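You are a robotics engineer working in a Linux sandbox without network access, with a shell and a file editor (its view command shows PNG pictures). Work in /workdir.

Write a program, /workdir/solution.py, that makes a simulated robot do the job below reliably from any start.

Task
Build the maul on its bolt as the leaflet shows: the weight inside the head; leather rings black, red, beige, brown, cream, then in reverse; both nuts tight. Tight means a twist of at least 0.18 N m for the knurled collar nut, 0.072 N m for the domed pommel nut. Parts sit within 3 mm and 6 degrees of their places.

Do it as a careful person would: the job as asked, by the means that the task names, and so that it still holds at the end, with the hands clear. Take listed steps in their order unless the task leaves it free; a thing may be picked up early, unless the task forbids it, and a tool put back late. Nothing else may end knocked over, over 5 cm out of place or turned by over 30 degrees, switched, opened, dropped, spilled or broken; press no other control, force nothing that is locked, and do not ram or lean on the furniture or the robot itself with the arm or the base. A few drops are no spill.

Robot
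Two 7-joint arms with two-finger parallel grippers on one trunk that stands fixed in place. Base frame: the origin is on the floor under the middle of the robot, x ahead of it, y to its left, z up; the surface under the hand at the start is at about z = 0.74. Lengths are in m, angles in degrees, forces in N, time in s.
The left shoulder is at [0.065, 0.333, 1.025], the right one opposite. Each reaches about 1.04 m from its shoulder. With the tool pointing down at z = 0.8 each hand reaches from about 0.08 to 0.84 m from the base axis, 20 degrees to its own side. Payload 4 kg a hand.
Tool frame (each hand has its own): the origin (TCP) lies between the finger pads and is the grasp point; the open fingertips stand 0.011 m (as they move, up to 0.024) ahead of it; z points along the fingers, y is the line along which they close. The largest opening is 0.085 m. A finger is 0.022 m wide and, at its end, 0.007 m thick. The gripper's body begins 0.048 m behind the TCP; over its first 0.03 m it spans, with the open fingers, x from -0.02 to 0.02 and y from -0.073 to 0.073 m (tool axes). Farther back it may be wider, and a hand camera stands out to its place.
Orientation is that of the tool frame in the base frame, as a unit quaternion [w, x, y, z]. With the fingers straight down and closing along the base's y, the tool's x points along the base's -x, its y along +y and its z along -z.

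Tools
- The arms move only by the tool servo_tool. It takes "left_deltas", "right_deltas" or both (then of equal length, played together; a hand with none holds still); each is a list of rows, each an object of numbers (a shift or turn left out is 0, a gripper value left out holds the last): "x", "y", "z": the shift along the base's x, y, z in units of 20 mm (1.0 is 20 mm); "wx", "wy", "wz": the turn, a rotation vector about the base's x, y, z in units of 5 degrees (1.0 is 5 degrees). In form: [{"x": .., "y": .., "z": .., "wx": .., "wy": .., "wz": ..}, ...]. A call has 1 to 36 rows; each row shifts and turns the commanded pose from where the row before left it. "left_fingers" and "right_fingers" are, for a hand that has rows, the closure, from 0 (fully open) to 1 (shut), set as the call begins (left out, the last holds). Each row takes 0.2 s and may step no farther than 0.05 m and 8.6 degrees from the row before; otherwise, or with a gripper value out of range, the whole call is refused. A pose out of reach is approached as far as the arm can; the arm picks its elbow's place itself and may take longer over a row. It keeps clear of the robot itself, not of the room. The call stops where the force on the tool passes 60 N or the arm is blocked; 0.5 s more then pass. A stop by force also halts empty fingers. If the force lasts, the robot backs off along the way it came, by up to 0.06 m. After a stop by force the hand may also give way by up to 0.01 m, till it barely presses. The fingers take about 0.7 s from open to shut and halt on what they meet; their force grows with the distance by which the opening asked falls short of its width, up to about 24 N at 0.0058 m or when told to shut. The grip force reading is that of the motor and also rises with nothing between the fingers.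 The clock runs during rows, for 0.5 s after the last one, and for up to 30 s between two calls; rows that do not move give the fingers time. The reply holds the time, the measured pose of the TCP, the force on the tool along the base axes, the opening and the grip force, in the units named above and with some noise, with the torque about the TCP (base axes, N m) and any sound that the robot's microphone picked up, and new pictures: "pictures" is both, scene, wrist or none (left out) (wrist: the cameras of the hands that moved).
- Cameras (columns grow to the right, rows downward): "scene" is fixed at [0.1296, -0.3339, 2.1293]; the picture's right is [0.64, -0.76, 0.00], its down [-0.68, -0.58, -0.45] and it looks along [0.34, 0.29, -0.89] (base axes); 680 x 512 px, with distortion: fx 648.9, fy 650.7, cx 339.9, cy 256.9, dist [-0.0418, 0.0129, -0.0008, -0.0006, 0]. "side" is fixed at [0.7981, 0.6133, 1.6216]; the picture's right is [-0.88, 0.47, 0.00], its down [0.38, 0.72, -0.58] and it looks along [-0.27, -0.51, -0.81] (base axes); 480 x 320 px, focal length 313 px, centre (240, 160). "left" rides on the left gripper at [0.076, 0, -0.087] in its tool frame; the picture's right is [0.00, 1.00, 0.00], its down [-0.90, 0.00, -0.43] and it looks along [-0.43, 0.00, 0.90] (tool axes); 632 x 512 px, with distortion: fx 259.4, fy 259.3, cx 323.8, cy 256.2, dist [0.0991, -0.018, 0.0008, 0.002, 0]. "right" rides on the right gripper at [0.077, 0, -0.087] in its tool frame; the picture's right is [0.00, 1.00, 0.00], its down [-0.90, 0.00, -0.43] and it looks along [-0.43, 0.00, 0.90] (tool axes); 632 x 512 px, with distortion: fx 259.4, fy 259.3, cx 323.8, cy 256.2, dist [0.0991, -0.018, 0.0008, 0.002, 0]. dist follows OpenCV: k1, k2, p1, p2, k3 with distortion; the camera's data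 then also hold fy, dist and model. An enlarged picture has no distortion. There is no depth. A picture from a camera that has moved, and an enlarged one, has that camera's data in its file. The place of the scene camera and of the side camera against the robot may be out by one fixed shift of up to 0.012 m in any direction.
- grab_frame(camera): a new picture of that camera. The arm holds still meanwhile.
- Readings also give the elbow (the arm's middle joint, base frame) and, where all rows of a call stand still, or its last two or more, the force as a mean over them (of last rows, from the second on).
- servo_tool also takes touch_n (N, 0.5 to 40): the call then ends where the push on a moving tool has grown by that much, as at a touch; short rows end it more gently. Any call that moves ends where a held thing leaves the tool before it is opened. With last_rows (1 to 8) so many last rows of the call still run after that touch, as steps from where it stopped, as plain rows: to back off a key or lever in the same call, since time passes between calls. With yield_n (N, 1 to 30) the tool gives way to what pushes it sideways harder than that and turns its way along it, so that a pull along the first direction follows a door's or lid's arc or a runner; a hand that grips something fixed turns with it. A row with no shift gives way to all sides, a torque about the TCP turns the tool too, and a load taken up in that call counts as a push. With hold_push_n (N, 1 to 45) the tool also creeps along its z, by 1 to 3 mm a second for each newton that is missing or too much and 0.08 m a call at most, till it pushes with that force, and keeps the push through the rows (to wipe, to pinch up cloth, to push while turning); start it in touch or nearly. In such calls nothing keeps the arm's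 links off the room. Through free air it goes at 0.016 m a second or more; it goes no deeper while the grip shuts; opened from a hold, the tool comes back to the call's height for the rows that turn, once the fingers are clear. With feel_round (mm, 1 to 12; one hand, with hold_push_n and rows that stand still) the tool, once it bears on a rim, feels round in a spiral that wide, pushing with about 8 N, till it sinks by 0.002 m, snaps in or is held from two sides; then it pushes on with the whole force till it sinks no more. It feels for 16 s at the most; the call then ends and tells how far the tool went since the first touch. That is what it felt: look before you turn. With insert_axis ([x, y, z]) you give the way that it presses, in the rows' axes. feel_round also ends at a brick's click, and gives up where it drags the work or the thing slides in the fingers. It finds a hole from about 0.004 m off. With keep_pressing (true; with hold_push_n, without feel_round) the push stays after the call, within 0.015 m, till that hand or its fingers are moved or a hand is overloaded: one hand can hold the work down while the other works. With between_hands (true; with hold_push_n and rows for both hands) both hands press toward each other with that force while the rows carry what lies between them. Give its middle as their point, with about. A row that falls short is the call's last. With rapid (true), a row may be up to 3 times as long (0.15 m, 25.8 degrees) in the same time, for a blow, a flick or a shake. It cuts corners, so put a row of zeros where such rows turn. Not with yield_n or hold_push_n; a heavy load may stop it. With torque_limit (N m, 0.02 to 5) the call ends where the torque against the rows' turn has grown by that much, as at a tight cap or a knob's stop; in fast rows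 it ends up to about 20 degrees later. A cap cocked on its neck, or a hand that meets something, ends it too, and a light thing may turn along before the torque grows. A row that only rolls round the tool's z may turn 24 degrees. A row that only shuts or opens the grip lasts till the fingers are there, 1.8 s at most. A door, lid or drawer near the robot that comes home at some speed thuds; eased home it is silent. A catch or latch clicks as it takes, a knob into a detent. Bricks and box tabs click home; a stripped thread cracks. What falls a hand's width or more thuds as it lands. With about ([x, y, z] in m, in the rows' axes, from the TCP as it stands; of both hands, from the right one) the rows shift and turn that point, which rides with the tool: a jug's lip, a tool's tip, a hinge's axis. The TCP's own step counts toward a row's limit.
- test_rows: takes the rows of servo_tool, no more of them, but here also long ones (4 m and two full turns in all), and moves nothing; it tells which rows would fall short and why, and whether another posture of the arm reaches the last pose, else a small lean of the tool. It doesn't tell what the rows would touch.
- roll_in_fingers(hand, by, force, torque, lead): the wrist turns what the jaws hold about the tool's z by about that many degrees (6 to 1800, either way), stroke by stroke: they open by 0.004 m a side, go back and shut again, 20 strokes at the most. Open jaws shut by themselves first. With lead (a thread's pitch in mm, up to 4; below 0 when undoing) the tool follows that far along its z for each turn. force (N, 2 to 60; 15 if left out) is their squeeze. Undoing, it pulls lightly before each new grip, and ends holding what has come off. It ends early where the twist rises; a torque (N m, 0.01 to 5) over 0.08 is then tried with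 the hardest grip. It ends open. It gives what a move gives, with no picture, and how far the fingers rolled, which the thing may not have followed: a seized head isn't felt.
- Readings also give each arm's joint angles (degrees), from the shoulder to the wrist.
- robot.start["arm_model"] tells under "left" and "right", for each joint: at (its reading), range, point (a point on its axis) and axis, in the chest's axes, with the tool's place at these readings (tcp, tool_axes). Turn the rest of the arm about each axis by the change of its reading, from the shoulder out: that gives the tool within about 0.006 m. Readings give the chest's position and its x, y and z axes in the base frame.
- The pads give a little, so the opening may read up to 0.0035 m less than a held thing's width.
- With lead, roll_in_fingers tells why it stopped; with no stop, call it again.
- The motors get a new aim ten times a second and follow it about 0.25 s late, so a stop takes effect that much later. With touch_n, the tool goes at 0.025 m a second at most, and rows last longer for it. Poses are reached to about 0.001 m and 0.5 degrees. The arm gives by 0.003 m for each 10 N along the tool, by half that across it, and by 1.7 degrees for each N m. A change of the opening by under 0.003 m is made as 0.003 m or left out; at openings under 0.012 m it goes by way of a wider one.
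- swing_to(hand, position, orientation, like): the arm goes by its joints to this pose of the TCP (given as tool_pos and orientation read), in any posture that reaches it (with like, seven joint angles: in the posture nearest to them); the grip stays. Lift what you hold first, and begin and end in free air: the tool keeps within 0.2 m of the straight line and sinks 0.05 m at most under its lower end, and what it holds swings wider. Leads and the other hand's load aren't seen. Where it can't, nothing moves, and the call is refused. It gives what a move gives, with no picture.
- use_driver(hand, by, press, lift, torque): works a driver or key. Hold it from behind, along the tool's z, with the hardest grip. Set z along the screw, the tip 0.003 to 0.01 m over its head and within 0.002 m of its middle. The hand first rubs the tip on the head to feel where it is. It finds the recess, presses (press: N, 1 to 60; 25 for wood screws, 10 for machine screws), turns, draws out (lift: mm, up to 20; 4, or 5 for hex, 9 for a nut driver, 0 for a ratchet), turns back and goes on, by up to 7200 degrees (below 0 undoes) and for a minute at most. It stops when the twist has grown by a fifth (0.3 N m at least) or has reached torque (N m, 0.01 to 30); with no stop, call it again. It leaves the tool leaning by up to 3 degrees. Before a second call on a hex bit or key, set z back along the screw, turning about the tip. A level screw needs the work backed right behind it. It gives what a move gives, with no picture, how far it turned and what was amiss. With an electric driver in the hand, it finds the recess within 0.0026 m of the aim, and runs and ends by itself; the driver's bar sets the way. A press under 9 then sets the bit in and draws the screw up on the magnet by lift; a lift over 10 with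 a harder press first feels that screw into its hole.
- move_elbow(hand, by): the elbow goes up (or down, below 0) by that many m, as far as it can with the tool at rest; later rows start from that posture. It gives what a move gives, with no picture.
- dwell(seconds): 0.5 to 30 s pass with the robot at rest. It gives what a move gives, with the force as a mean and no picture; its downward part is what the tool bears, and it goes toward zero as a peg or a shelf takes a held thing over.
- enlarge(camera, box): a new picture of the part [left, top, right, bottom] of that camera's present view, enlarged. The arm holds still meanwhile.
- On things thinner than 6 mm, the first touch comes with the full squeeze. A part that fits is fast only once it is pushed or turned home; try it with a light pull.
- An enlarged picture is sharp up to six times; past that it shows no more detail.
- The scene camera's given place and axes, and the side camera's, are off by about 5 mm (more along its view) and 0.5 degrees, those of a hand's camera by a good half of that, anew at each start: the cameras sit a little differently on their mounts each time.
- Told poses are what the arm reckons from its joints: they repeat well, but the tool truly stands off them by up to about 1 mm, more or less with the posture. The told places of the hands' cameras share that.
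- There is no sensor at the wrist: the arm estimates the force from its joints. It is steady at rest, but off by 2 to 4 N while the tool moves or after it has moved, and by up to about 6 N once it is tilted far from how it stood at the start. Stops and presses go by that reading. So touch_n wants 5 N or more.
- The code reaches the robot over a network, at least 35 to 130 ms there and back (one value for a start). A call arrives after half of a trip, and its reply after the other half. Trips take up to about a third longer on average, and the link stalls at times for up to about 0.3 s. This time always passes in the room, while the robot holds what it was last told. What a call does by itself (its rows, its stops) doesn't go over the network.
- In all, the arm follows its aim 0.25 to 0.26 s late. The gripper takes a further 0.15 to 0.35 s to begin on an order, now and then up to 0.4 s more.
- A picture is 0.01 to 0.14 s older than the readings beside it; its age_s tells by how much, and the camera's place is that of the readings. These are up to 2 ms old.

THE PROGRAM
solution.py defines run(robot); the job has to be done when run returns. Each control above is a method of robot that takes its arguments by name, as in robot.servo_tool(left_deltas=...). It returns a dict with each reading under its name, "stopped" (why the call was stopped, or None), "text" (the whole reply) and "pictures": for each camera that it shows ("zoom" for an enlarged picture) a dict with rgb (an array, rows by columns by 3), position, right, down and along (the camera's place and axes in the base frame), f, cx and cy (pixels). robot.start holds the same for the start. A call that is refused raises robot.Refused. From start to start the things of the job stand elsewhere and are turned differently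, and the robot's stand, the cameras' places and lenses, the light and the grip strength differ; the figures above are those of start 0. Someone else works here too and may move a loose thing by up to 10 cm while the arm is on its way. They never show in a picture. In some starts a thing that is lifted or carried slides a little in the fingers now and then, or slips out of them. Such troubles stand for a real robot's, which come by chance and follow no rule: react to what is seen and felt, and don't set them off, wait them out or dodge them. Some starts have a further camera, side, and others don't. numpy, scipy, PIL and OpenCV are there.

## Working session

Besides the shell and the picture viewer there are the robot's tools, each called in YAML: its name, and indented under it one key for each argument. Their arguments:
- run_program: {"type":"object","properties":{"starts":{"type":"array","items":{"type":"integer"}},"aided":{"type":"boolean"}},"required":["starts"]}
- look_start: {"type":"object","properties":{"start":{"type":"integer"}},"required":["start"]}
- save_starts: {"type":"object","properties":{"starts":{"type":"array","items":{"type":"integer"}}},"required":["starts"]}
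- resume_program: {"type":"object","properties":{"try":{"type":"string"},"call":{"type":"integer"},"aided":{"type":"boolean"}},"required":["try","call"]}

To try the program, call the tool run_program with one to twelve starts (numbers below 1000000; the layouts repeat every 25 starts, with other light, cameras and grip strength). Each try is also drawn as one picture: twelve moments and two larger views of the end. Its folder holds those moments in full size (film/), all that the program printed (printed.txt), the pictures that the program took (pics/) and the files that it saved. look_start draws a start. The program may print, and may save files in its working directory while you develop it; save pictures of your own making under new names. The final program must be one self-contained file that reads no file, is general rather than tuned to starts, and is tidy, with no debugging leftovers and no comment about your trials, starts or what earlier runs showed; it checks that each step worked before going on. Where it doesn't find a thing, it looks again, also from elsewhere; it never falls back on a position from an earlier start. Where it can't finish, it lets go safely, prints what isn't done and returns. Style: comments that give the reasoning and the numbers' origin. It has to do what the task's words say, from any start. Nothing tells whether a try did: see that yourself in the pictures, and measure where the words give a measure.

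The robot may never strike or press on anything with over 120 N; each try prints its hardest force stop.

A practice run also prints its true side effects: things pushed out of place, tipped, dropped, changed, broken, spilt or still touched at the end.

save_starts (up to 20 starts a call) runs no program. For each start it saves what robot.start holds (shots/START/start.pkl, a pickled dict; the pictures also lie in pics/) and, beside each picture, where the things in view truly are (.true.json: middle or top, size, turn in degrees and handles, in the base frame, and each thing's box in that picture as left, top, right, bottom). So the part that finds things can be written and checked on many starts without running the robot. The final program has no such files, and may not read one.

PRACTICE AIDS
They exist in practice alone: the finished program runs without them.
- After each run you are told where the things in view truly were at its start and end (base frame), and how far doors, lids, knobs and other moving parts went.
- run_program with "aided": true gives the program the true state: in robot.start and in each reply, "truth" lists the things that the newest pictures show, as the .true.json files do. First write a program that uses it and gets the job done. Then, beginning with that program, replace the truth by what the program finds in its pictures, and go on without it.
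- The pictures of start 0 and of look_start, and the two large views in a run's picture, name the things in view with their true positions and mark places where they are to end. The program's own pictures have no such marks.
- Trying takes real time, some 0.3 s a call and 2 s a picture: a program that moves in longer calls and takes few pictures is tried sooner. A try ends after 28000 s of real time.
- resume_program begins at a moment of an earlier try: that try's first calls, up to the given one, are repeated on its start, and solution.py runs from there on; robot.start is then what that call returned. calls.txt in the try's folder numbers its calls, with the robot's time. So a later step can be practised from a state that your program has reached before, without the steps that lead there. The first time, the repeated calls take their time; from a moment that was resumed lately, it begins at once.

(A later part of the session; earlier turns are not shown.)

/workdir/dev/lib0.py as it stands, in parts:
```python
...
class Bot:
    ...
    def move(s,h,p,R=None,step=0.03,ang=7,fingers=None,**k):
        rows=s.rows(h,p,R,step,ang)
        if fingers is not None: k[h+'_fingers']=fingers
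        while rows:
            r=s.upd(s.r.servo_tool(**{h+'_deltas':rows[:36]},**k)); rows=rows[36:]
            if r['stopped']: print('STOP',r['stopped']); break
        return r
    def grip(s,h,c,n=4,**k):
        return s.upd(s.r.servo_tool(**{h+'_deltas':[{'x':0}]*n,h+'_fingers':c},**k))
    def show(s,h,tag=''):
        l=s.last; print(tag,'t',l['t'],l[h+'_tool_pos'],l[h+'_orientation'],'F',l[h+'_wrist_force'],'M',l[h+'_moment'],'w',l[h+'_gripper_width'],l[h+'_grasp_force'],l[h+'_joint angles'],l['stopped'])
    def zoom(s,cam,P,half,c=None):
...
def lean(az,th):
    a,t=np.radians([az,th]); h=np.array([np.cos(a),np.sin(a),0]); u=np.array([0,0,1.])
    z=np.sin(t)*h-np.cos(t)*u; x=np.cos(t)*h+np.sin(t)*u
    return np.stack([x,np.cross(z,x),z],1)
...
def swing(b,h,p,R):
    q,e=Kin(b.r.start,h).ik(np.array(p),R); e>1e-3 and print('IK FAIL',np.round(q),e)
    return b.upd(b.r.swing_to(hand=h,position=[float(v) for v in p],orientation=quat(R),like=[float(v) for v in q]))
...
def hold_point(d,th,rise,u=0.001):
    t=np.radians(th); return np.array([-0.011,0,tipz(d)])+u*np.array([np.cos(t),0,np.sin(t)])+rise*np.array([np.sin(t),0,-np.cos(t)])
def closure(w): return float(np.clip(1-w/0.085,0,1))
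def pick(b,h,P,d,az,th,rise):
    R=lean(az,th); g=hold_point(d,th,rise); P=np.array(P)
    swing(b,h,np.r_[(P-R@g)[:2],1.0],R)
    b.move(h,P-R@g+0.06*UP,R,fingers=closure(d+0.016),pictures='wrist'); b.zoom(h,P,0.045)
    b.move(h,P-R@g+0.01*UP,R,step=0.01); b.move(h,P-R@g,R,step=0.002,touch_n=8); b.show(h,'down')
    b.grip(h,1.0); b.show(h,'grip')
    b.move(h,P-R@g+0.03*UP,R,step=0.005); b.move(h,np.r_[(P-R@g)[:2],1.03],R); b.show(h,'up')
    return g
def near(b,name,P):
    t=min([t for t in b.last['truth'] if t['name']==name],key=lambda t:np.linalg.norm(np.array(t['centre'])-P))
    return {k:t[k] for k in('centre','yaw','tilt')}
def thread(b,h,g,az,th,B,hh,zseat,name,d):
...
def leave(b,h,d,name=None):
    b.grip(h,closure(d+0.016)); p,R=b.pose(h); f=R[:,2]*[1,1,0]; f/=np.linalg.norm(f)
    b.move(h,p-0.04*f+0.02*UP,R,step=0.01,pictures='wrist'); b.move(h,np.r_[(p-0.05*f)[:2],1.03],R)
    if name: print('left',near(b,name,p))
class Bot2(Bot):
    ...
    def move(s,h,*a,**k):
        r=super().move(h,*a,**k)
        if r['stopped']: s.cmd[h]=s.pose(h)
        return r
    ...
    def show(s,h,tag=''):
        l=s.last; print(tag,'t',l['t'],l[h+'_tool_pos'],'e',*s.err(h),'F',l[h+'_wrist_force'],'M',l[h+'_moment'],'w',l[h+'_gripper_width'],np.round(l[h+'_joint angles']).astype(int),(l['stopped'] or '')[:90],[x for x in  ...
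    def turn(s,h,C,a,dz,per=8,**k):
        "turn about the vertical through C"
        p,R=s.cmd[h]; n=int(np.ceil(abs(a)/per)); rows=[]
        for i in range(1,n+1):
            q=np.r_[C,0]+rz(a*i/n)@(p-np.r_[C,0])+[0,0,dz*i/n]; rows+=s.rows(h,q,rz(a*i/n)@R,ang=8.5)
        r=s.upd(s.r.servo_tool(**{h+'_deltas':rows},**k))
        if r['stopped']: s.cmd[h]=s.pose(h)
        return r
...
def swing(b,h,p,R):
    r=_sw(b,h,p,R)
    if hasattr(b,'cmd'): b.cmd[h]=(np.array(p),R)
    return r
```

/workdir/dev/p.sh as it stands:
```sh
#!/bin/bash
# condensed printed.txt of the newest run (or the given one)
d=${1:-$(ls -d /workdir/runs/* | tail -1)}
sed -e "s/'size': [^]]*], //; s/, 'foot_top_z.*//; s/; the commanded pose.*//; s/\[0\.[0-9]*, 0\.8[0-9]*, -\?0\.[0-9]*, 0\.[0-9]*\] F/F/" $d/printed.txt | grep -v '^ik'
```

run_program:
  starts: [6,7,16,26]
  aided: true

```text
start 6: the program ran to its end; ended at 302 s after 162 calls; force stops 0; side effects: none; picture: runs/013_start6/film.png
truly, at the start (base frame, m): brass head plate middle [0.625, 0.325, 0.759], turned -90.0 degrees; nylon head middle [0.715, 0.325, 0.774], turned -90.0 degrees; brass head plate middle [0.715, 0.245, 0.759], turned -90.0 degrees; steel weight middle [0.57, 0.155, 0.774], turned 65.0 degrees; black leather ring middle [0.412, -0.362, 0.745], turned 12.0 degrees; red leather ring middle [0.371, 0.161, 0.745], turned 148.0 degrees; beige leather ring middle [0.622, -0.181, 0.753], turned 38.0 degrees; brown leather ring middle [0.668, 0.122, 0.753], turned 146.0 degrees; cream leather ring middle [0.684, -0.321, 0.753], turned 71.0 degrees; cream leather ring middle [0.536, 0.281, 0.753], turned -135.0 degrees; brown leather ring middle [0.519, -0.309, 0.753],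 turned -102.0 degrees; beige leather ring middle [0.717, -0.384, 0.753], turned -121.0 degrees; red leather ring middle [0.541, -0.374, 0.753], turned -20.0 degrees; black leather ring middle [0.353, 0.272, 0.745], turned 118.0 degrees; butt washer middle [0.629, -0.362, 0.758], turned -89.0 degrees; knurled collar nut middle [0.583, 0.225, 0.754], turned -84.0 degrees
truly, at the end (base frame, m): brass head plate middle [0.625, 0.325, 0.759], turned -90.0 degrees; nylon head middle [0.715, 0.325, 0.774], turned -90.0 degrees; brass head plate middle [0.715, 0.245, 0.759], turned -90.0 degrees; steel weight middle [0.57, 0.155, 0.774], turned 65.0 degrees; black leather ring middle [0.412, -0.362, 0.745], turned 12.0 degrees; red leather ring middle [0.371, 0.161, 0.745], turned 148.0 degrees; beige leather ring middle [0.622, -0.181, 0.753], turned 38.0 degrees; brown leather ring middle [0.668, 0.122, 0.753], turned 146.0 degrees; cream leather ring middle [0.684, -0.321, 0.753], turned 71.0 degrees; cream leather ring middle [0.536, 0.281, 0.753], turned -134.0 degrees; brown leather ring middle [0.519, -0.309, 0.753], turned -102.0 degrees; beige leather ring middle [0.717, -0.384, 0.753], turned -121.0 degrees; red leather ring middle [0.541, -0.374, 0.753], turned -20.0 degrees; black leather ring middle [0.353, 0.272, 0.745], turned 118.0 degrees; butt washer middle [0.629, -0.362, 0.758], turned -89.0 degrees; knurled collar nut middle [0.585, 0.218, 0.754], turned -84.0 degrees
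0/0/0 1/0/0 -1/1/0 0/0/0 0/0/0 0/1/0 0/1/0 0/1/0 0/1/0 0/0/0 0/1/0 0/1/0 0/1/0 0/1/0 0/1/0 0/1/0

start 7: the program ran to its end; ended at 320 s after 162 calls; force stops 0; side effects: none; picture: runs/013_start7/film.png
truly, at the start (base frame, m): brass head plate middle [0.625, 0.325, 0.759], turned -90.0 degrees; nylon head middle [0.747, 0.345, 0.774], turned 14.0 degrees; brass head plate middle [0.715, 0.245, 0.759], turned -90.0 degrees; steel weight middle [0.733, 0.13, 0.774], turned -136.0 degrees; black leather ring middle [0.433, -0.365, 0.745], turned 124.0 degrees; red leather ring middle [0.339, 0.236, 0.745], turned -162.0 degrees; beige leather ring middle [0.682, -0.22, 0.753], turned 115.0 degrees; brown leather ring middle [0.583, 0.131, 0.753], turned 85.0 degrees; cream leather ring middle [0.574, -0.338, 0.753], turned -131.0 degrees; cream leather ring middle [0.465, 0.118, 0.745], turned -177.0 degrees; brown leather ring middle [0.528, -0.402, 0.753], turned 138.0 degrees; beige leather ring middle [0.652, -0.153, 0.751], turned 16.0 degrees; red leather ring middle [0.481, -0.188, 0.75], turned 143.0 degrees; black leather ring middle [0.518, 0.143, 0.753], turned -37.0 degrees; butt washer middle [0.625, -0.365, 0.758], turned -90.0 degrees; knurled collar nut middle [0.608, 0.216, 0.754], turned -126.0 degrees
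truly, at the end (base frame, m): brass head plate middle [0.625, 0.325, 0.759], turned -90.0 degrees; nylon head middle [0.747, 0.345, 0.774], turned 14.0 degrees; brass head plate middle [0.715, 0.245, 0.759], turned -90.0 degrees; steel weight middle [0.733, 0.13, 0.774], turned -136.0 degrees; black leather ring middle [0.433, -0.365, 0.745], turned 124.0 degrees; red leather ring middle [0.339, 0.236, 0.745], turned -162.0 degrees; beige leather ring middle [0.682, -0.22, 0.753], turned 115.0 degrees; brown leather ring middle [0.583, 0.131, 0.753], turned 85.0 degrees; cream leather ring middle [0.574, -0.338, 0.753], turned -131.0 degrees; cream leather ring middle [0.465, 0.118, 0.745], turned -177.0 degrees; brown leather ring middle [0.528, -0.402, 0.753], turned 138.0 degrees; beige leather ring middle [0.652, -0.153, 0.751], turned 16.0 degrees; red leather ring middle [0.481, -0.188, 0.75], turned 143.0 degrees; black leather ring middle [0.518, 0.143, 0.753], turned -37.0 degrees; butt washer middle [0.625, -0.365, 0.758], turned -90.0 degrees; knurled collar nut middle [0.613, 0.218, 0.754], turned -119.0 degrees
1/-1/0 1/1/0 0/0/0 0/1/0 0/0/0 1/1/0 0/1/0 1/0/0 0/1/0 0/2/0 0/1/0 -1/2/0 0/1/0 0/2/0 0/1/0 -1/2/0

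start 16: the program ran to its end; ended at 319 s after 163 calls; force stops 0; side effects: none; picture: runs/013_start16/film.png
truly, at the start (base frame, m): brass head plate middle [0.633, 0.186, 0.759], turned -91.0 degrees; nylon head middle [0.708, 0.22, 0.774], turned -57.0 degrees; brass head plate middle [0.722, 0.105, 0.759], turned -91.0 degrees; steel weight middle [0.726, -0.01, 0.774], turned 39.0 degrees; black leather ring middle [0.454, -0.388, 0.745], turned -172.0 degrees; red leather ring middle [0.397, 0.149, 0.745], turned 74.0 degrees; beige leather ring middle [0.753, -0.458, 0.753], turned -142.0 degrees; brown leather ring middle [0.632, 0.051, 0.753], turned -23.0 degrees; cream leather ring middle [0.725, -0.398, 0.753], turned -123.0 degrees; cream leather ring middle [0.473, 0.089, 0.745], turned 3.0 degrees; brown leather ring middle [0.517, -0.335, 0.753], turned 146.0 degrees; beige leather ring middle [0.684, -0.456, 0.753], turned 57.0 degrees; red leather ring middle [0.393, -0.469, 0.745], turned -114.0 degrees; black leather ring middle [0.492, 0.021, 0.751], turned -106.0 degrees; butt washer middle [0.626, -0.508, 0.758], turned -92.0 degrees; knurled collar nut middle [0.57, 0.097, 0.754], turned 91.0 degrees
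truly, at the end (base frame, m): brass head plate middle [0.633, 0.186, 0.759], turned -91.0 degrees; nylon head middle [0.708, 0.22, 0.774], turned -57.0 degrees; brass head plate middle [0.722, 0.105, 0.759], turned -91.0 degrees; steel weight middle [0.726, -0.01, 0.774], turned 39.0 degrees; black leather ring middle [0.454, -0.388, 0.745], turned -172.0 degrees; red leather ring middle [0.397, 0.149, 0.745], turned 74.0 degrees; beige leather ring middle [0.753, -0.458, 0.753], turned -142.0 degrees; brown leather ring middle [0.632, 0.051, 0.753], turned -23.0 degrees; cream leather ring middle [0.725, -0.398, 0.753], turned -123.0 degrees; cream leather ring middle [0.473, 0.089, 0.745], turned 3.0 degrees; brown leather ring middle [0.517, -0.335, 0.753], turned 146.0 degrees; beige leather ring middle [0.684, -0.456, 0.753], turned 57.0 degrees; red leather ring middle [0.393, -0.469, 0.745], turned -114.0 degrees; black leather ring middle [0.492, 0.021, 0.751], turned -107.0 degrees; butt washer middle [0.626, -0.508, 0.758], turned -92.0 degrees; knurled collar nut middle [0.561, 0.103, 0.754], turned 97.0 degrees
0/0/0 0/0/0 0/0/0 1/0/0 0/1/0 0/1/0 0/1/0 -1/-249/0 0/0/0 0/1/0 1/1/0 -1/0/0 0/1/0 -1/1/0 0/1/0 0/1/0

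start 26: the program ran to its end; ended at 54 s after 22 calls; force stops 0; side effects: none; picture: runs/013_start26/film.png
truly, at the start (base frame, m): brass head plate middle [0.625, 0.375, 0.759], turned -90.0 degrees; nylon head middle [0.734, 0.385, 0.774], turned -5.0 degrees; brass head plate middle [0.715, 0.295, 0.759], turned -90.0 degrees; steel weight middle [0.726, 0.188, 0.774], turned -1.0 degrees; black leather ring middle [0.484, -0.122, 0.751], turned -131.0 degrees; red leather ring middle [0.457, 0.331, 0.745], turned -33.0 degrees; beige leather ring middle [0.659, -0.129, 0.753], turned -95.0 degrees; brown leather ring middle [0.652, 0.255, 0.753], turned -137.0 degrees; cream leather ring middle [0.646, -0.253, 0.753], turned -41.0 degrees; cream leather ring middle [0.537, 0.403, 0.753], turned -61.0 degrees; brown leather ring middle [0.492, -0.362, 0.751], turned 125.0 degrees; beige leather ring middle [0.619, -0.367, 0.751], turned -148.0 degrees; red leather ring middle [0.333, -0.101, 0.745], turned -67.0 degrees; black leather ring middle [0.375, 0.375, 0.745], turned -39.0 degrees; butt washer middle [0.625, -0.315, 0.758], turned -90.0 degrees; knurled collar nut middle [0.571, 0.171, 0.754], turned -89.0 degrees
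truly, at the end (base frame, m): brass head plate middle [0.625, 0.375, 0.759], turned -90.0 degrees; nylon head middle [0.734, 0.385, 0.774], turned -5.0 degrees; brass head plate middle [0.715, 0.295, 0.759], turned -90.0 degrees; steel weight middle [0.726, 0.188, 0.774], turned -1.0 degrees; black leather ring middle [0.484, -0.122, 0.751], turned -131.0 degrees; red leather ring middle [0.457, 0.331, 0.745], turned -33.0 degrees; beige leather ring middle [0.659, -0.129, 0.753], turned -95.0 degrees; brown leather ring middle [0.652, 0.255, 0.753], turned -137.0 degrees; cream leather ring middle [0.646, -0.253, 0.753], turned -41.0 degrees; cream leather ring middle [0.537, 0.403, 0.753], turned -61.0 degrees; brown leather ring middle [0.492, -0.362, 0.751], turned 125.0 degrees; beige leather ring middle [0.619, -0.367, 0.751], turned -148.0 degrees; red leather ring middle [0.333, -0.101, 0.745], turned -67.0 degrees; black leather ring middle [0.375, 0.375, 0.745], turned -39.0 degrees; butt washer middle [0.625, -0.315, 0.758], turned -90.0 degrees; knurled collar nut middle [0.573, 0.167, 0.753], turned -88.0 degrees
0/0/0 -1/0/0
```

```bash
cd /workdir; cat > dev/e3.py <<'E'
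def run(robot):
    b=Bot2(robot); B=np.array([0.625,-0.020]); h='left'; N='knurled collar nut'
    sh=b.show; b.show=lambda *a:None
    swing(b,'right',[0.45,-0.35,1.05],lean(0,25))
    g=pick(b,h,[0.625,0.325,0.759],0.048,0,50,0.007); thread(b,h,g,-30,50,B,0.003,0.771,'brass head plate',0.048); leave(b,h,0.048,'brass head plate')
    g=pick(b,h,[0.733,0.13,0.774],0.030,-10,50,0.004); thread(b,h,g,-30,50,B,0.026,0.797,'steel weight',0.03); leave(b,h,0.03,'steel weight')
    g=pick(b,h,[0.747,0.345,0.774],0.052,0,50,0.004); thread(b,h,g,-30,50,B,0.026,0.797,'nylon head',0.052); leave(b,h,0.052,'nylon head')
    g=pick(b,h,[0.715,0.245,0.759],0.048,0,50,0.007); thread(b,h,g,-30,50,B,0.003,0.830,'brass head plate',0.048); leave(b,h,0.048,'brass head plate')
    g=pick(b,h,[0.608,0.216,0.754],0.032,-20,50,0.0045)
    thread(b,h,g,-30,50,B,0.006,0.848,N,0.032)
    R=lean(-30,50); b.show=sh
    b.move(h,np.r_[B,0.836]-R@g,R,step=0.0005,touch_n=5); b.show(h,'touch'); print(near(b,N,np.r_[B,0.8]))
    b.zoom(h,np.r_[B,0.846],0.035); print(g)
    b.turn(h,B,-30,-0.0002); b.show(h,'turn'); print(near(b,N,np.r_[B,0.8]))
    for i in range(4):
        b.grip(h,closure(0.042)); b.turn(h,B,60,0); b.grip(h,1); b.show(h,'grip'); print(near(b,N,np.r_[B,0.8]))
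        b.turn(h,B,-60,-0.002/6); b.show(h,'turn'); print(near(b,N,np.r_[B,0.8]))
E
cat dev/lib0.py dev/e3.py > solution.py
```

```text
(no output)
```

run_program:
  starts: [7]
  aided: true

```text
start 7: the program ran to its end; ended at 249 s after 111 calls; force stops 0; side effects: maul collar is still touched; picture: runs/014_start7/film.png
truly, at the start (base frame, m): brass head plate middle [0.625, 0.325, 0.759], turned -90.0 degrees; nylon head middle [0.747, 0.345, 0.774], turned 14.0 degrees; brass head plate middle [0.715, 0.245, 0.759], turned -90.0 degrees; steel weight middle [0.733, 0.13, 0.774], turned -136.0 degrees; black leather ring middle [0.433, -0.365, 0.745], turned 124.0 degrees; red leather ring middle [0.339, 0.236, 0.745], turned -162.0 degrees; beige leather ring middle [0.682, -0.22, 0.753], turned 115.0 degrees; brown leather ring middle [0.583, 0.131, 0.753], turned 85.0 degrees; cream leather ring middle [0.574, -0.338, 0.753], turned -131.0 degrees; cream leather ring middle [0.465, 0.118, 0.745], turned -177.0 degrees; brown leather ring middle [0.528, -0.402, 0.753], turned 138.0 degrees; beige leather ring middle [0.652, -0.153, 0.751], turned 16.0 degrees; red leather ring middle [0.481, -0.188, 0.75], turned 143.0 degrees; black leather ring middle [0.518, 0.143, 0.753], turned -37.0 degrees; butt washer middle [0.625, -0.365, 0.758], turned -90.0 degrees; knurled collar nut middle [0.608, 0.216, 0.754], turned -126.0 degrees
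truly, at the end (base frame, m): brass head plate middle [0.625, -0.02, 0.767], turned -122.0 degrees; nylon head middle [0.625, -0.02, 0.796], turned -18.0 degrees; brass head plate middle [0.625, -0.019, 0.825], turned -122.0 degrees; steel weight middle [0.625, -0.02, 0.796], turned -158.0 degrees; black leather ring middle [0.433, -0.365, 0.745], turned 124.0 degrees; red leather ring middle [0.339, 0.236, 0.745], turned -162.0 degrees; beige leather ring middle [0.682, -0.22, 0.753], turned 115.0 degrees; brown leather ring middle [0.583, 0.131, 0.753], turned 85.0 degrees; cream leather ring middle [0.574, -0.338, 0.753], turned -131.0 degrees; cream leather ring middle [0.465, 0.118, 0.745], turned -177.0 degrees; brown leather ring middle [0.528, -0.402, 0.753], turned 138.0 degrees; beige leather ring middle [0.652, -0.153, 0.751], turned 16.0 degrees; red leather ring middle [0.481, -0.188, 0.75], turned 143.0 degrees; black leather ring middle [0.518, 0.143, 0.753], turned -37.0 degrees; butt washer middle [0.625, -0.365, 0.758], turned -90.0 degrees; knurled collar nut middle [0.625, -0.02, 0.845], turned -42.0 degrees
': [0.625, -0.02, 0.848], 'yaw': -136.0, 'tilt': 0}
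STOP stopped in row 13 (left hand): the force on the tool changed by as much as was asked; the commanded pose now lies on the row's line, as far along as the tool got
touch t 209.0 [0.6146, -0.0143, 0.8649] e [0. 0. 0.] [0. 0. 0.] F [-0.1, -2.8, 0.5] M [0.4, 0.39, 0.13] w 0.032 [ 36  41   5 113   1 -23  -5] stopped in row 13 (left hand): the force on the tool changed by as much as was asked; the  
{'centre': [0.625, -0.02, 0.846], 'yaw': -136.0, 'tilt': 0}
[-0.00691001  0.          0.02130203]
turn t 210.6 [0.6187, -0.0099, 0.8644] e [-0.1 -0.  -0.3] [0.04 0.1  0.07] F [0.1, -3.9, 0.4] M [0.33, 0.21, 0.11] w 0.032 [-11  54 -45 102  44  -4   7]  
{'centre': [0.625, -0.02, 0.846], 'yaw': -165.0, 'tilt': 0}
grip t 218.2 [0.6129, -0.0201, 0.8636] e [-0.2  0.2 -1.1] [-0.09  0.04  0.02] F [-0.1, -3.3, 0.0] M [0.32, 0.34, 0.23] w 0.032 [ 79  55  52 103 -38   2 -18]  
{'centre': [0.625, -0.02, 0.846], 'yaw': -165.0, 'tilt': 0}
turn t 220.5 [0.6187, -0.0095, 0.8633] e [-0.1  0.4 -1.1] [0.35 0.21 0.16] F [0.2, -5.9, -0.8] M [0.44, 0.36, 0.16] w 0.032 [-11  54 -45 102  42  -3   9]  
{'centre': [0.625, -0.019, 0.846], 'yaw': 135.0, 'tilt': 1}
grip t 226.8 [0.6129, -0.0203, 0.8649] e [-0.2 -0.   0.5] [-0.09  0.04  0.02] F [-0.6, -2.7, -1.5] M [0.06, 0.12, 0.31] w 0.0317 [ 80  55  52 103 -38   2 -18]  
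{'centre': [0.625, -0.02, 0.845], 'yaw': 136.0, 'tilt': 0}
turn t 229.1 [0.6184, -0.0097, 0.8642] e [-0.4  0.2  0.2] [ 0.2  -0.05  0.11] F [-0.2, -4.4, 0.6] M [0.39, 0.18, 0.06] w 0.0317 [-11  54 -45 103  42  -4  10]  
{'centre': [0.625, -0.02, 0.845], 'yaw': 76.0, 'tilt': 0}
grip t 236.5 [0.613, -0.0198, 0.8641] e [-0.1  0.5  0.1] [0.17 0.4  0.01] F [0.8, -3.7, -0.8] M [0.07, 0.18, 0.32] w 0.032 [ 80  55  53 103 -38   3 -18]  
{'centre': [0.625, -0.019, 0.845], 'yaw': 76.0, 'tilt': 0}
turn t 239.5 [0.6191, -0.0095, 0.8636] e [ 0.3  0.4 -0.1] [0.13 0.22 0.32] F [-0.1, -4.2, -1.4] M [0.54, 0.26, 0.05] w 0.0317 [-10  54 -45 103  41  -4  10]  
{'centre': [0.625, -0.019, 0.845], 'yaw': 18.0, 'tilt': 0}
grip t 247.1 [0.6128, -0.0196, 0.8646] e [-0.3  0.7  0.9] [-0.29  0.04 -0.08] F [-0.9, -2.8, -0.5] M [-0.05, 0.05, 0.19] w 0.032 [ 79  55  52 103 -34   1 -22]  
{'centre': [0.625, -0.019, 0.845], 'yaw': 18.0, 'tilt': 0}
turn t 249.3 [0.619, -0.0095, 0.8636] e [0.2 0.4 0.2] [0.18 0.31 0.3 ] F [0.2, -5.0, 0.6] M [0.41, 0.15, 0.16] w 0.032 [-11  54 -45 102  42  -3   9]  
{'centre': [0.625, -0.02, 0.844], 'yaw': -42.0, 'tilt': 0}
```

```bash
cd /workdir; dev/p.sh | cut -c1-190 | tail -32; grep -n enlarge $(ls -d runs/* | tail -1)/calls.txt | tail -1
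```

```text
{'centre': [0.625, -0.019, 0.799], 'yaw': -156.0, 'tilt': 0}
left {'centre': [0.626, -0.02, 0.796], 'yaw': -156.0, 'tilt': 0}
{'centre': [0.625, -0.019, 0.985], 'yaw': -16.0, 'tilt': 0}
{'centre': [0.625, -0.02, 0.799], 'yaw': -16.0, 'tilt': 0}
left {'centre': [0.626, -0.02, 0.796], 'yaw': -16.0, 'tilt': 0}
{'centre': [0.625, -0.02, 0.962], 'yaw': -120.0, 'tilt': 0}
{'centre': [0.626, -0.02, 0.832], 'yaw': -120.0, 'tilt': 0}
left {'centre': [0.626, -0.02, 0.825], 'yaw': -120.0, 'tilt': 0}
{'centre': [0.625, -0.02, 0.965], 'yaw': -136.0, 'tilt': 0}
{'centre': [0.625, -0.02, 0.848], 'yaw': -136.0, 'tilt': 0}
STOP stopped in row 13 (left hand): the force on the tool changed by as much as was asked
touch t 209.0 [0.6146, -0.0143, 0.8649] e [0. 0. 0.] [0. 0. 0.] F [-0.1, -2.8, 0.5] M [0.4, 0.39, 0.13] w 0.032 [ 36  41   5 113   1 -23  -5] stopped in row 13 (left hand): the force on the 
{'centre': [0.625, -0.02, 0.846], 'yaw': -136.0, 'tilt': 0}
[-0.00691001  0.          0.02130203]
turn t 210.6 [0.6187, -0.0099, 0.8644] e [-0.1 -0.  -0.3] [0.04 0.1  0.07] F [0.1, -3.9, 0.4] M [0.33, 0.21, 0.11] w 0.032 [-11  54 -45 102  44  -4   7]  
{'centre': [0.625, -0.02, 0.846], 'yaw': -165.0, 'tilt': 0}
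grip t 218.2 [0.6129, -0.0201, 0.8636] e [-0.2  0.2 -1.1] [-0.09  0.04  0.02] F [-0.1, -3.3, 0.0] M [0.32, 0.34, 0.23] w 0.032 [ 79  55  52 103 -38   2 -18]  
{'centre': [0.625, -0.02, 0.846], 'yaw': -165.0, 'tilt': 0}
turn t 220.5 [0.6187, -0.0095, 0.8633] e [-0.1  0.4 -1.1] [0.35 0.21 0.16] F [0.2, -5.9, -0.8] M [0.44, 0.36, 0.16] w 0.032 [-11  54 -45 102  42  -3   9]  
{'centre': [0.625, -0.019, 0.846], 'yaw': 135.0, 'tilt': 1}
grip t 226.8 [0.6129, -0.0203, 0.8649] e [-0.2 -0.   0.5] [-0.09  0.04  0.02] F [-0.6, -2.7, -1.5] M [0.06, 0.12, 0.31] w 0.0317 [ 80  55  52 103 -38   2 -18]  
{'centre': [0.625, -0.02, 0.845], 'yaw': 136.0, 'tilt': 0}
turn t 229.1 [0.6184, -0.0097, 0.8642] e [-0.4  0.2  0.2] [ 0.2  -0.05  0.11] F [-0.2, -4.4, 0.6] M [0.39, 0.18, 0.06] w 0.0317 [-11  54 -45 103  42  -4  10]  
{'centre': [0.625, -0.02, 0.845], 'yaw': 76.0, 'tilt': 0}
grip t 236.5 [0.613, -0.0198, 0.8641] e [-0.1  0.5  0.1] [0.17 0.4  0.01] F [0.8, -3.7, -0.8] M [0.07, 0.18, 0.32] w 0.032 [ 80  55  53 103 -38   3 -18]  
{'centre': [0.625, -0.019, 0.845], 'yaw': 76.0, 'tilt': 0}
turn t 239.5 [0.6191, -0.0095, 0.8636] e [ 0.3  0.4 -0.1] [0.13 0.22 0.32] F [-0.1, -4.2, -1.4] M [0.54, 0.26, 0.05] w 0.0317 [-10  54 -45 103  41  -4  10]  
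{'centre': [0.625, -0.019, 0.845], 'yaw': 18.0, 'tilt': 0}
grip t 247.1 [0.6128, -0.0196, 0.8646] e [-0.3  0.7  0.9] [-0.29  0.04 -0.08] F [-0.9, -2.8, -0.5] M [-0.05, 0.05, 0.19] w 0.032 [ 79  55  52 103 -34   1 -22]  
{'centre': [0.625, -0.019, 0.845], 'yaw': 18.0, 'tilt': 0}
turn t 249.3 [0.619, -0.0095, 0.8636] e [0.2 0.4 0.2] [0.18 0.31 0.3 ] F [0.2, -5.0, 0.6] M [0.41, 0.15, 0.16] w 0.032 [-11  54 -45 102  42  -3   9]  
{'centre': [0.625, -0.02, 0.844], 'yaw': -42.0, 'tilt': 0}
94:94 209.1 s enlarge
```

```bash
cd /workdir; cat > dev/e3.py <<'E'
def run(robot):
    b=Bot2(robot); B=np.array([0.625,-0.020]); h='left'; N='knurled collar nut'
    b.grip(h,closure(0.044)); b.turn(h,B,30,0)
    th=35; g=hold_point(0.032,th,0.004); z=0.8445
    R=lean(-30,th); b.move(h,np.r_[B,z]-R@g,R,step=0.003,ang=2); b.show(h,'relean')
    b.turn(h,B,-45,0)
    for i in range(30):
        b.turn(h,B,90,0); b.grip(h,1,n=1); m0=b.last[h+'_moment'][2]; y0=near(b,N,np.r_[B,0.8])['yaw']
        if i==0: b.show(h,'back')
        b.turn(h,B,-90,-0.002/4,per=5,torque_limit=0.25); t=near(b,N,np.r_[B,0.8]); 
        if i==0: b.show(h,'turn')
        print(i,b.last['t'],'z',t['centre'][2],'d',(y0-t['yaw'])%360,'M',m0,b.last[h+'_moment'][2],'F',b.last[h+'_wrist_force'],b.last['stopped'])
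        if b.last['stopped'] and t['centre'][2]<0.8355 or (y0-t['yaw'])%360<60 and not b.last['stopped']: print(b.last['text']); break
        if b.last['stopped']:
            b.grip(h,closure(0.044),n=1); R=lean(-75,th); b.move(h,np.r_[B,t['centre'][2]]-R@g,R,step=0.003,ang=6)
        else: b.grip(h,closure(0.044),n=1)
E
cat dev/lib0.py dev/e3.py > solution.py
```

```text
(no output)
```

resume_program:
  try: "runs/014_start7"
  call: 111
  aided: true

```text
start 7: the program ran to its end; ended at 521 s after 102 calls; force stops 0; side effects: maul collar is still touched; picture: runs/015_start7/film.png
truly, at the start (base frame, m): brass head plate middle [0.625, 0.325, 0.759], turned -90.0 degrees; nylon head middle [0.747, 0.345, 0.774], turned 14.0 degrees; brass head plate middle [0.715, 0.245, 0.759], turned -90.0 degrees; steel weight middle [0.733, 0.13, 0.774], turned -136.0 degrees; black leather ring middle [0.433, -0.365, 0.745], turned 124.0 degrees; red leather ring middle [0.339, 0.236, 0.745], turned -162.0 degrees; beige leather ring middle [0.682, -0.22, 0.753], turned 115.0 degrees; brown leather ring middle [0.583, 0.131, 0.753], turned 85.0 degrees; cream leather ring middle [0.574, -0.338, 0.753], turned -131.0 degrees; cream leather ring middle [0.465, 0.118, 0.745], turned -177.0 degrees; brown leather ring middle [0.528, -0.402, 0.753], turned 138.0 degrees; beige leather ring middle [0.652, -0.153, 0.751], turned 16.0 degrees; red leather ring middle [0.481, -0.188, 0.75], turned 143.0 degrees; black leather ring middle [0.518, 0.143, 0.753], turned -37.0 degrees; butt washer middle [0.625, -0.365, 0.758], turned -90.0 degrees; knurled collar nut middle [0.608, 0.216, 0.754], turned -126.0 degrees
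truly, at the end (base frame, m): brass head plate middle [0.625, -0.02, 0.767], turned -119.0 degrees; nylon head middle [0.626, -0.019, 0.796], turned -15.0 degrees; brass head plate middle [0.625, -0.019, 0.825], turned -119.0 degrees; steel weight middle [0.625, -0.019, 0.796], turned -155.0 degrees; black leather ring middle [0.433, -0.365, 0.745], turned 124.0 degrees; red leather ring middle [0.339, 0.236, 0.745], turned -162.0 degrees; beige leather ring middle [0.682, -0.22, 0.753], turned 115.0 degrees; brown leather ring middle [0.583, 0.131, 0.753], turned 85.0 degrees; cream leather ring middle [0.574, -0.338, 0.753], turned -131.0 degrees; cream leather ring middle [0.465, 0.118, 0.745], turned -177.0 degrees; brown leather ring middle [0.528, -0.402, 0.753], turned 138.0 degrees; beige leather ring middle [0.652, -0.153, 0.751], turned 16.0 degrees; red leather ring middle [0.481, -0.188, 0.75], turned 143.0 degrees; black leather ring middle [0.518, 0.143, 0.753], turned -37.0 degrees; butt washer middle [0.625, -0.365, 0.758], turned -90.0 degrees; knurled collar nut middle [0.625, -0.02, 0.834], turned -137.0 degrees
 z 0.843 d 90.0 M 0.25 -0.05 F [0.7, -3.3, -0.3] None
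4 312.5 z 0.842 d 90.0 M 0.18 -0.05 F [0.6, -4.5, 1.1] None
5 323.7 z 0.842 d 90.0 M 0.17 -0.08 F [1.0, -3.3, 0.9] None
6 334.3 z 0.841 d 91.0 M 0.23 0.02 F [0.1, -3.7, 1.1] None
7 345.3 z 0.841 d 90.0 M 0.16 -0.02 F [0.7, -2.7, 0.8] None
8 356.7 z 0.84 d 90.0 M 0.14 -0.09 F [0.2, -3.9, 1.2] None
9 367.3 z 0.84 d 91.0 M 0.06 0.09 F [0.5, -3.3, 1.1] None
10 377.1 z 0.84 d 51.0 M 0.07 0.3 F [-0.3, -4.3, 0.2] stopped in row 11 (left hand): the torque grew by the amount asked; the commanded pose is now the measured one
11 391.5 z 0.839 d 90.0 M 0.14 0.02 F [0.5, -3.0, -0.4] None
12 403.8 z 0.839 d 90.0 M -0.04 0.05 F [-0.5, -3.4, 0.3] None
13 415.3 z 0.838 d 90.0 M 0.11 -0.07 F [1.2, -3.2, 0.6] None
14 425.5 z 0.838 d 51.0 M -0.02 0.23 F [0.8, -2.5, 0.5] stopped in row 11 (left hand): the torque grew by the amount asked; the commanded pose is now the measured one
15 438.7 z 0.837 d 90.0 M 0.28 0.07 F [0.8, -2.7, 1.1] None
16 449.1 z 0.837 d 90.0 M 0.29 -0.08 F [1.1, -3.1, 0.2] None
17 460.6 z 0.837 d 89.0 M 0.1 -0.1 F [0.9, -3.0, 2.2] None
18 472.6 z 0.836 d 90.0 M 0.12 -0.03 F [1.0, -3.2, 1.5] None
19 483.6 z 0.836 d 87.0 M 0.11 0.05 F [1.5, -3.3, 1.7] None
20 493.8 z 0.835 d 88.0 M 0.25 -0.14 F [1.1, -4.1, 0.6] None
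21 503.5 z 0.835 d 89.0 M 0.18 -0.19 F [1.6, -4.6, 1.6] None
22 513.4 z 0.834 d 71.0 M 0.09 0.0 F [-0.1, -2.6, 1.9] None
23 521.2 z 0.834 d 359.0 M 0.07 0.13 F [-0.2, -4.4, 0.2] stopped in row 6 (left hand): the torque grew by the amount asked; the commanded pose is now the measured one
t: 521.2
left_tool_pos: [0.6184, -0.0195, 0.86]
left_orientation: [0.01, 0.953, -0.026, 0.302]
left_wrist_force: [-0.2, -4.4, 0.2]
left_moment: [0.29, 0.31, 0.13]
left_gripper_width: 0.0317
left_grasp_force: 21.8
left_joint angles: [61.5, 45.9, 33.1, 92.7, -5.1, 17.9, -35.5]
left_elbow: [0.2111, 0.065, 1.315]
right_tool_pos: [0.4498, -0.3503, 1.0504]
right_orientation: [0.0, 0.976, -0.001, 0.217]
right_wrist_force: [-0.5, -2.9, -0.5]
right_moment: [0.37, -0.09, 0.24]
right_gripper_width: 0.0853
right_grasp_force: 0.0
right_joint angles: [-2.3, -4.6, 2.2, 115.7, -2.4, 44.0, 5.9]
right_elbow: [0.0261, -0.334, 1.4441]
left joints allow a turn about the tool's z of: [270.0, -190.0]
chest position: [-0.0001, 0.0001, 1.0247]
chest axes: [[1.0, 0.0001, 0.0001], [-0.0001, 1.0, 0.0001], [-0.0001, -0.0001, 1.0]]
stopped in row 6 (left hand): the torque grew by the amount asked; the commanded pose is now the measured one
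```

```bash
cd /workdir; dev/p.sh | cut -c1-210 | head -36
```

```text
relean t 256.1 [0.6202, -0.0177, 0.8669] e [-0.1 -0.4  0.9] [-0.2  -0.28 -0.07] F [-0.6, -2.4, 0.4] M [0.35, 0.36, 0.06] w 0.0439 [33 39  2 98  2  8 -4]  
back t 262.7 [0.6199, -0.0217, 0.8667] e [ 0.1 -0.3  0.7] [ 0.24 -0.19  0.01] F [0.5, -1.7, -0.3] M [0.07, 0.39, 0.3] w 0.032 [ 70  54  47  82 -11  35 -52]  
turn t 267.6 [0.6236, -0.0149, 0.8663] e [ 0.  -0.1  0.8] [ 0.06 -0.13 -0.04] F [-0.2, -3.0, 1.5] M [0.49, 0.41, 0.03] w 0.032 [ -6  56 -48  82  18  32  44]  
0 267.6 z 0.844 d 90.0 M 0.3 0.03 F [-0.2, -3.0, 1.5] None
1 279.8 z 0.843 d 90.0 M 0.12 -0.15 F [-0.3, -3.9, 1.0] None
2 287.5 z 0.843 d 19.0 M 0.05 0.3 F [-0.1, -3.2, -1.0] stopped in row 5 (left hand): the torque grew by the amount asked
3 301.1 z 0.843 d 90.0 M 0.25 -0.05 F [0.7, -3.3, -0.3] None
4 312.5 z 0.842 d 90.0 M 0.18 -0.05 F [0.6, -4.5, 1.1] None
5 323.7 z 0.842 d 90.0 M 0.17 -0.08 F [1.0, -3.3, 0.9] None
6 334.3 z 0.841 d 91.0 M 0.23 0.02 F [0.1, -3.7, 1.1] None
7 345.3 z 0.841 d 90.0 M 0.16 -0.02 F [0.7, -2.7, 0.8] None
8 356.7 z 0.84 d 90.0 M 0.14 -0.09 F [0.2, -3.9, 1.2] None
9 367.3 z 0.84 d 91.0 M 0.06 0.09 F [0.5, -3.3, 1.1] None
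10 377.1 z 0.84 d 51.0 M 0.07 0.3 F [-0.3, -4.3, 0.2] stopped in row 11 (left hand): the torque grew by the amount asked
11 391.5 z 0.839 d 90.0 M 0.14 0.02 F [0.5, -3.0, -0.4] None
12 403.8 z 0.839 d 90.0 M -0.04 0.05 F [-0.5, -3.4, 0.3] None
13 415.3 z 0.838 d 90.0 M 0.11 -0.07 F [1.2, -3.2, 0.6] None
14 425.5 z 0.838 d 51.0 M -0.02 0.23 F [0.8, -2.5, 0.5] stopped in row 11 (left hand): the torque grew by the amount asked
15 438.7 z 0.837 d 90.0 M 0.28 0.07 F [0.8, -2.7, 1.1] None
16 449.1 z 0.837 d 90.0 M 0.29 -0.08 F [1.1, -3.1, 0.2] None
17 460.6 z 0.837 d 89.0 M 0.1 -0.1 F [0.9, -3.0, 2.2] None
18 472.6 z 0.836 d 90.0 M 0.12 -0.03 F [1.0, -3.2, 1.5] None
19 483.6 z 0.836 d 87.0 M 0.11 0.05 F [1.5, -3.3, 1.7] None
20 493.8 z 0.835 d 88.0 M 0.25 -0.14 F [1.1, -4.1, 0.6] None
21 503.5 z 0.835 d 89.0 M 0.18 -0.19 F [1.6, -4.6, 1.6] None
22 513.4 z 0.834 d 71.0 M 0.09 0.0 F [-0.1, -2.6, 1.9] None
23 521.2 z 0.834 d 359.0 M 0.07 0.13 F [-0.2, -4.4, 0.2] stopped in row 6 (left hand): the torque grew by the amount asked
t: 521.2
left_tool_pos: [0.6184, -0.0195, 0.86]
left_orientation: [0.01, 0.953, -0.026, 0.302]
left_wrist_force: [-0.2, -4.4, 0.2]
left_moment: [0.29, 0.31, 0.13]
left_gripper_width: 0.0317
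left_grasp_force: 21.8
left_joint angles: [61.5, 45.9, 33.1, 92.7, -5.1, 17.9, -35.5]
left_elbow: [0.2111, 0.065, 1.315]
```

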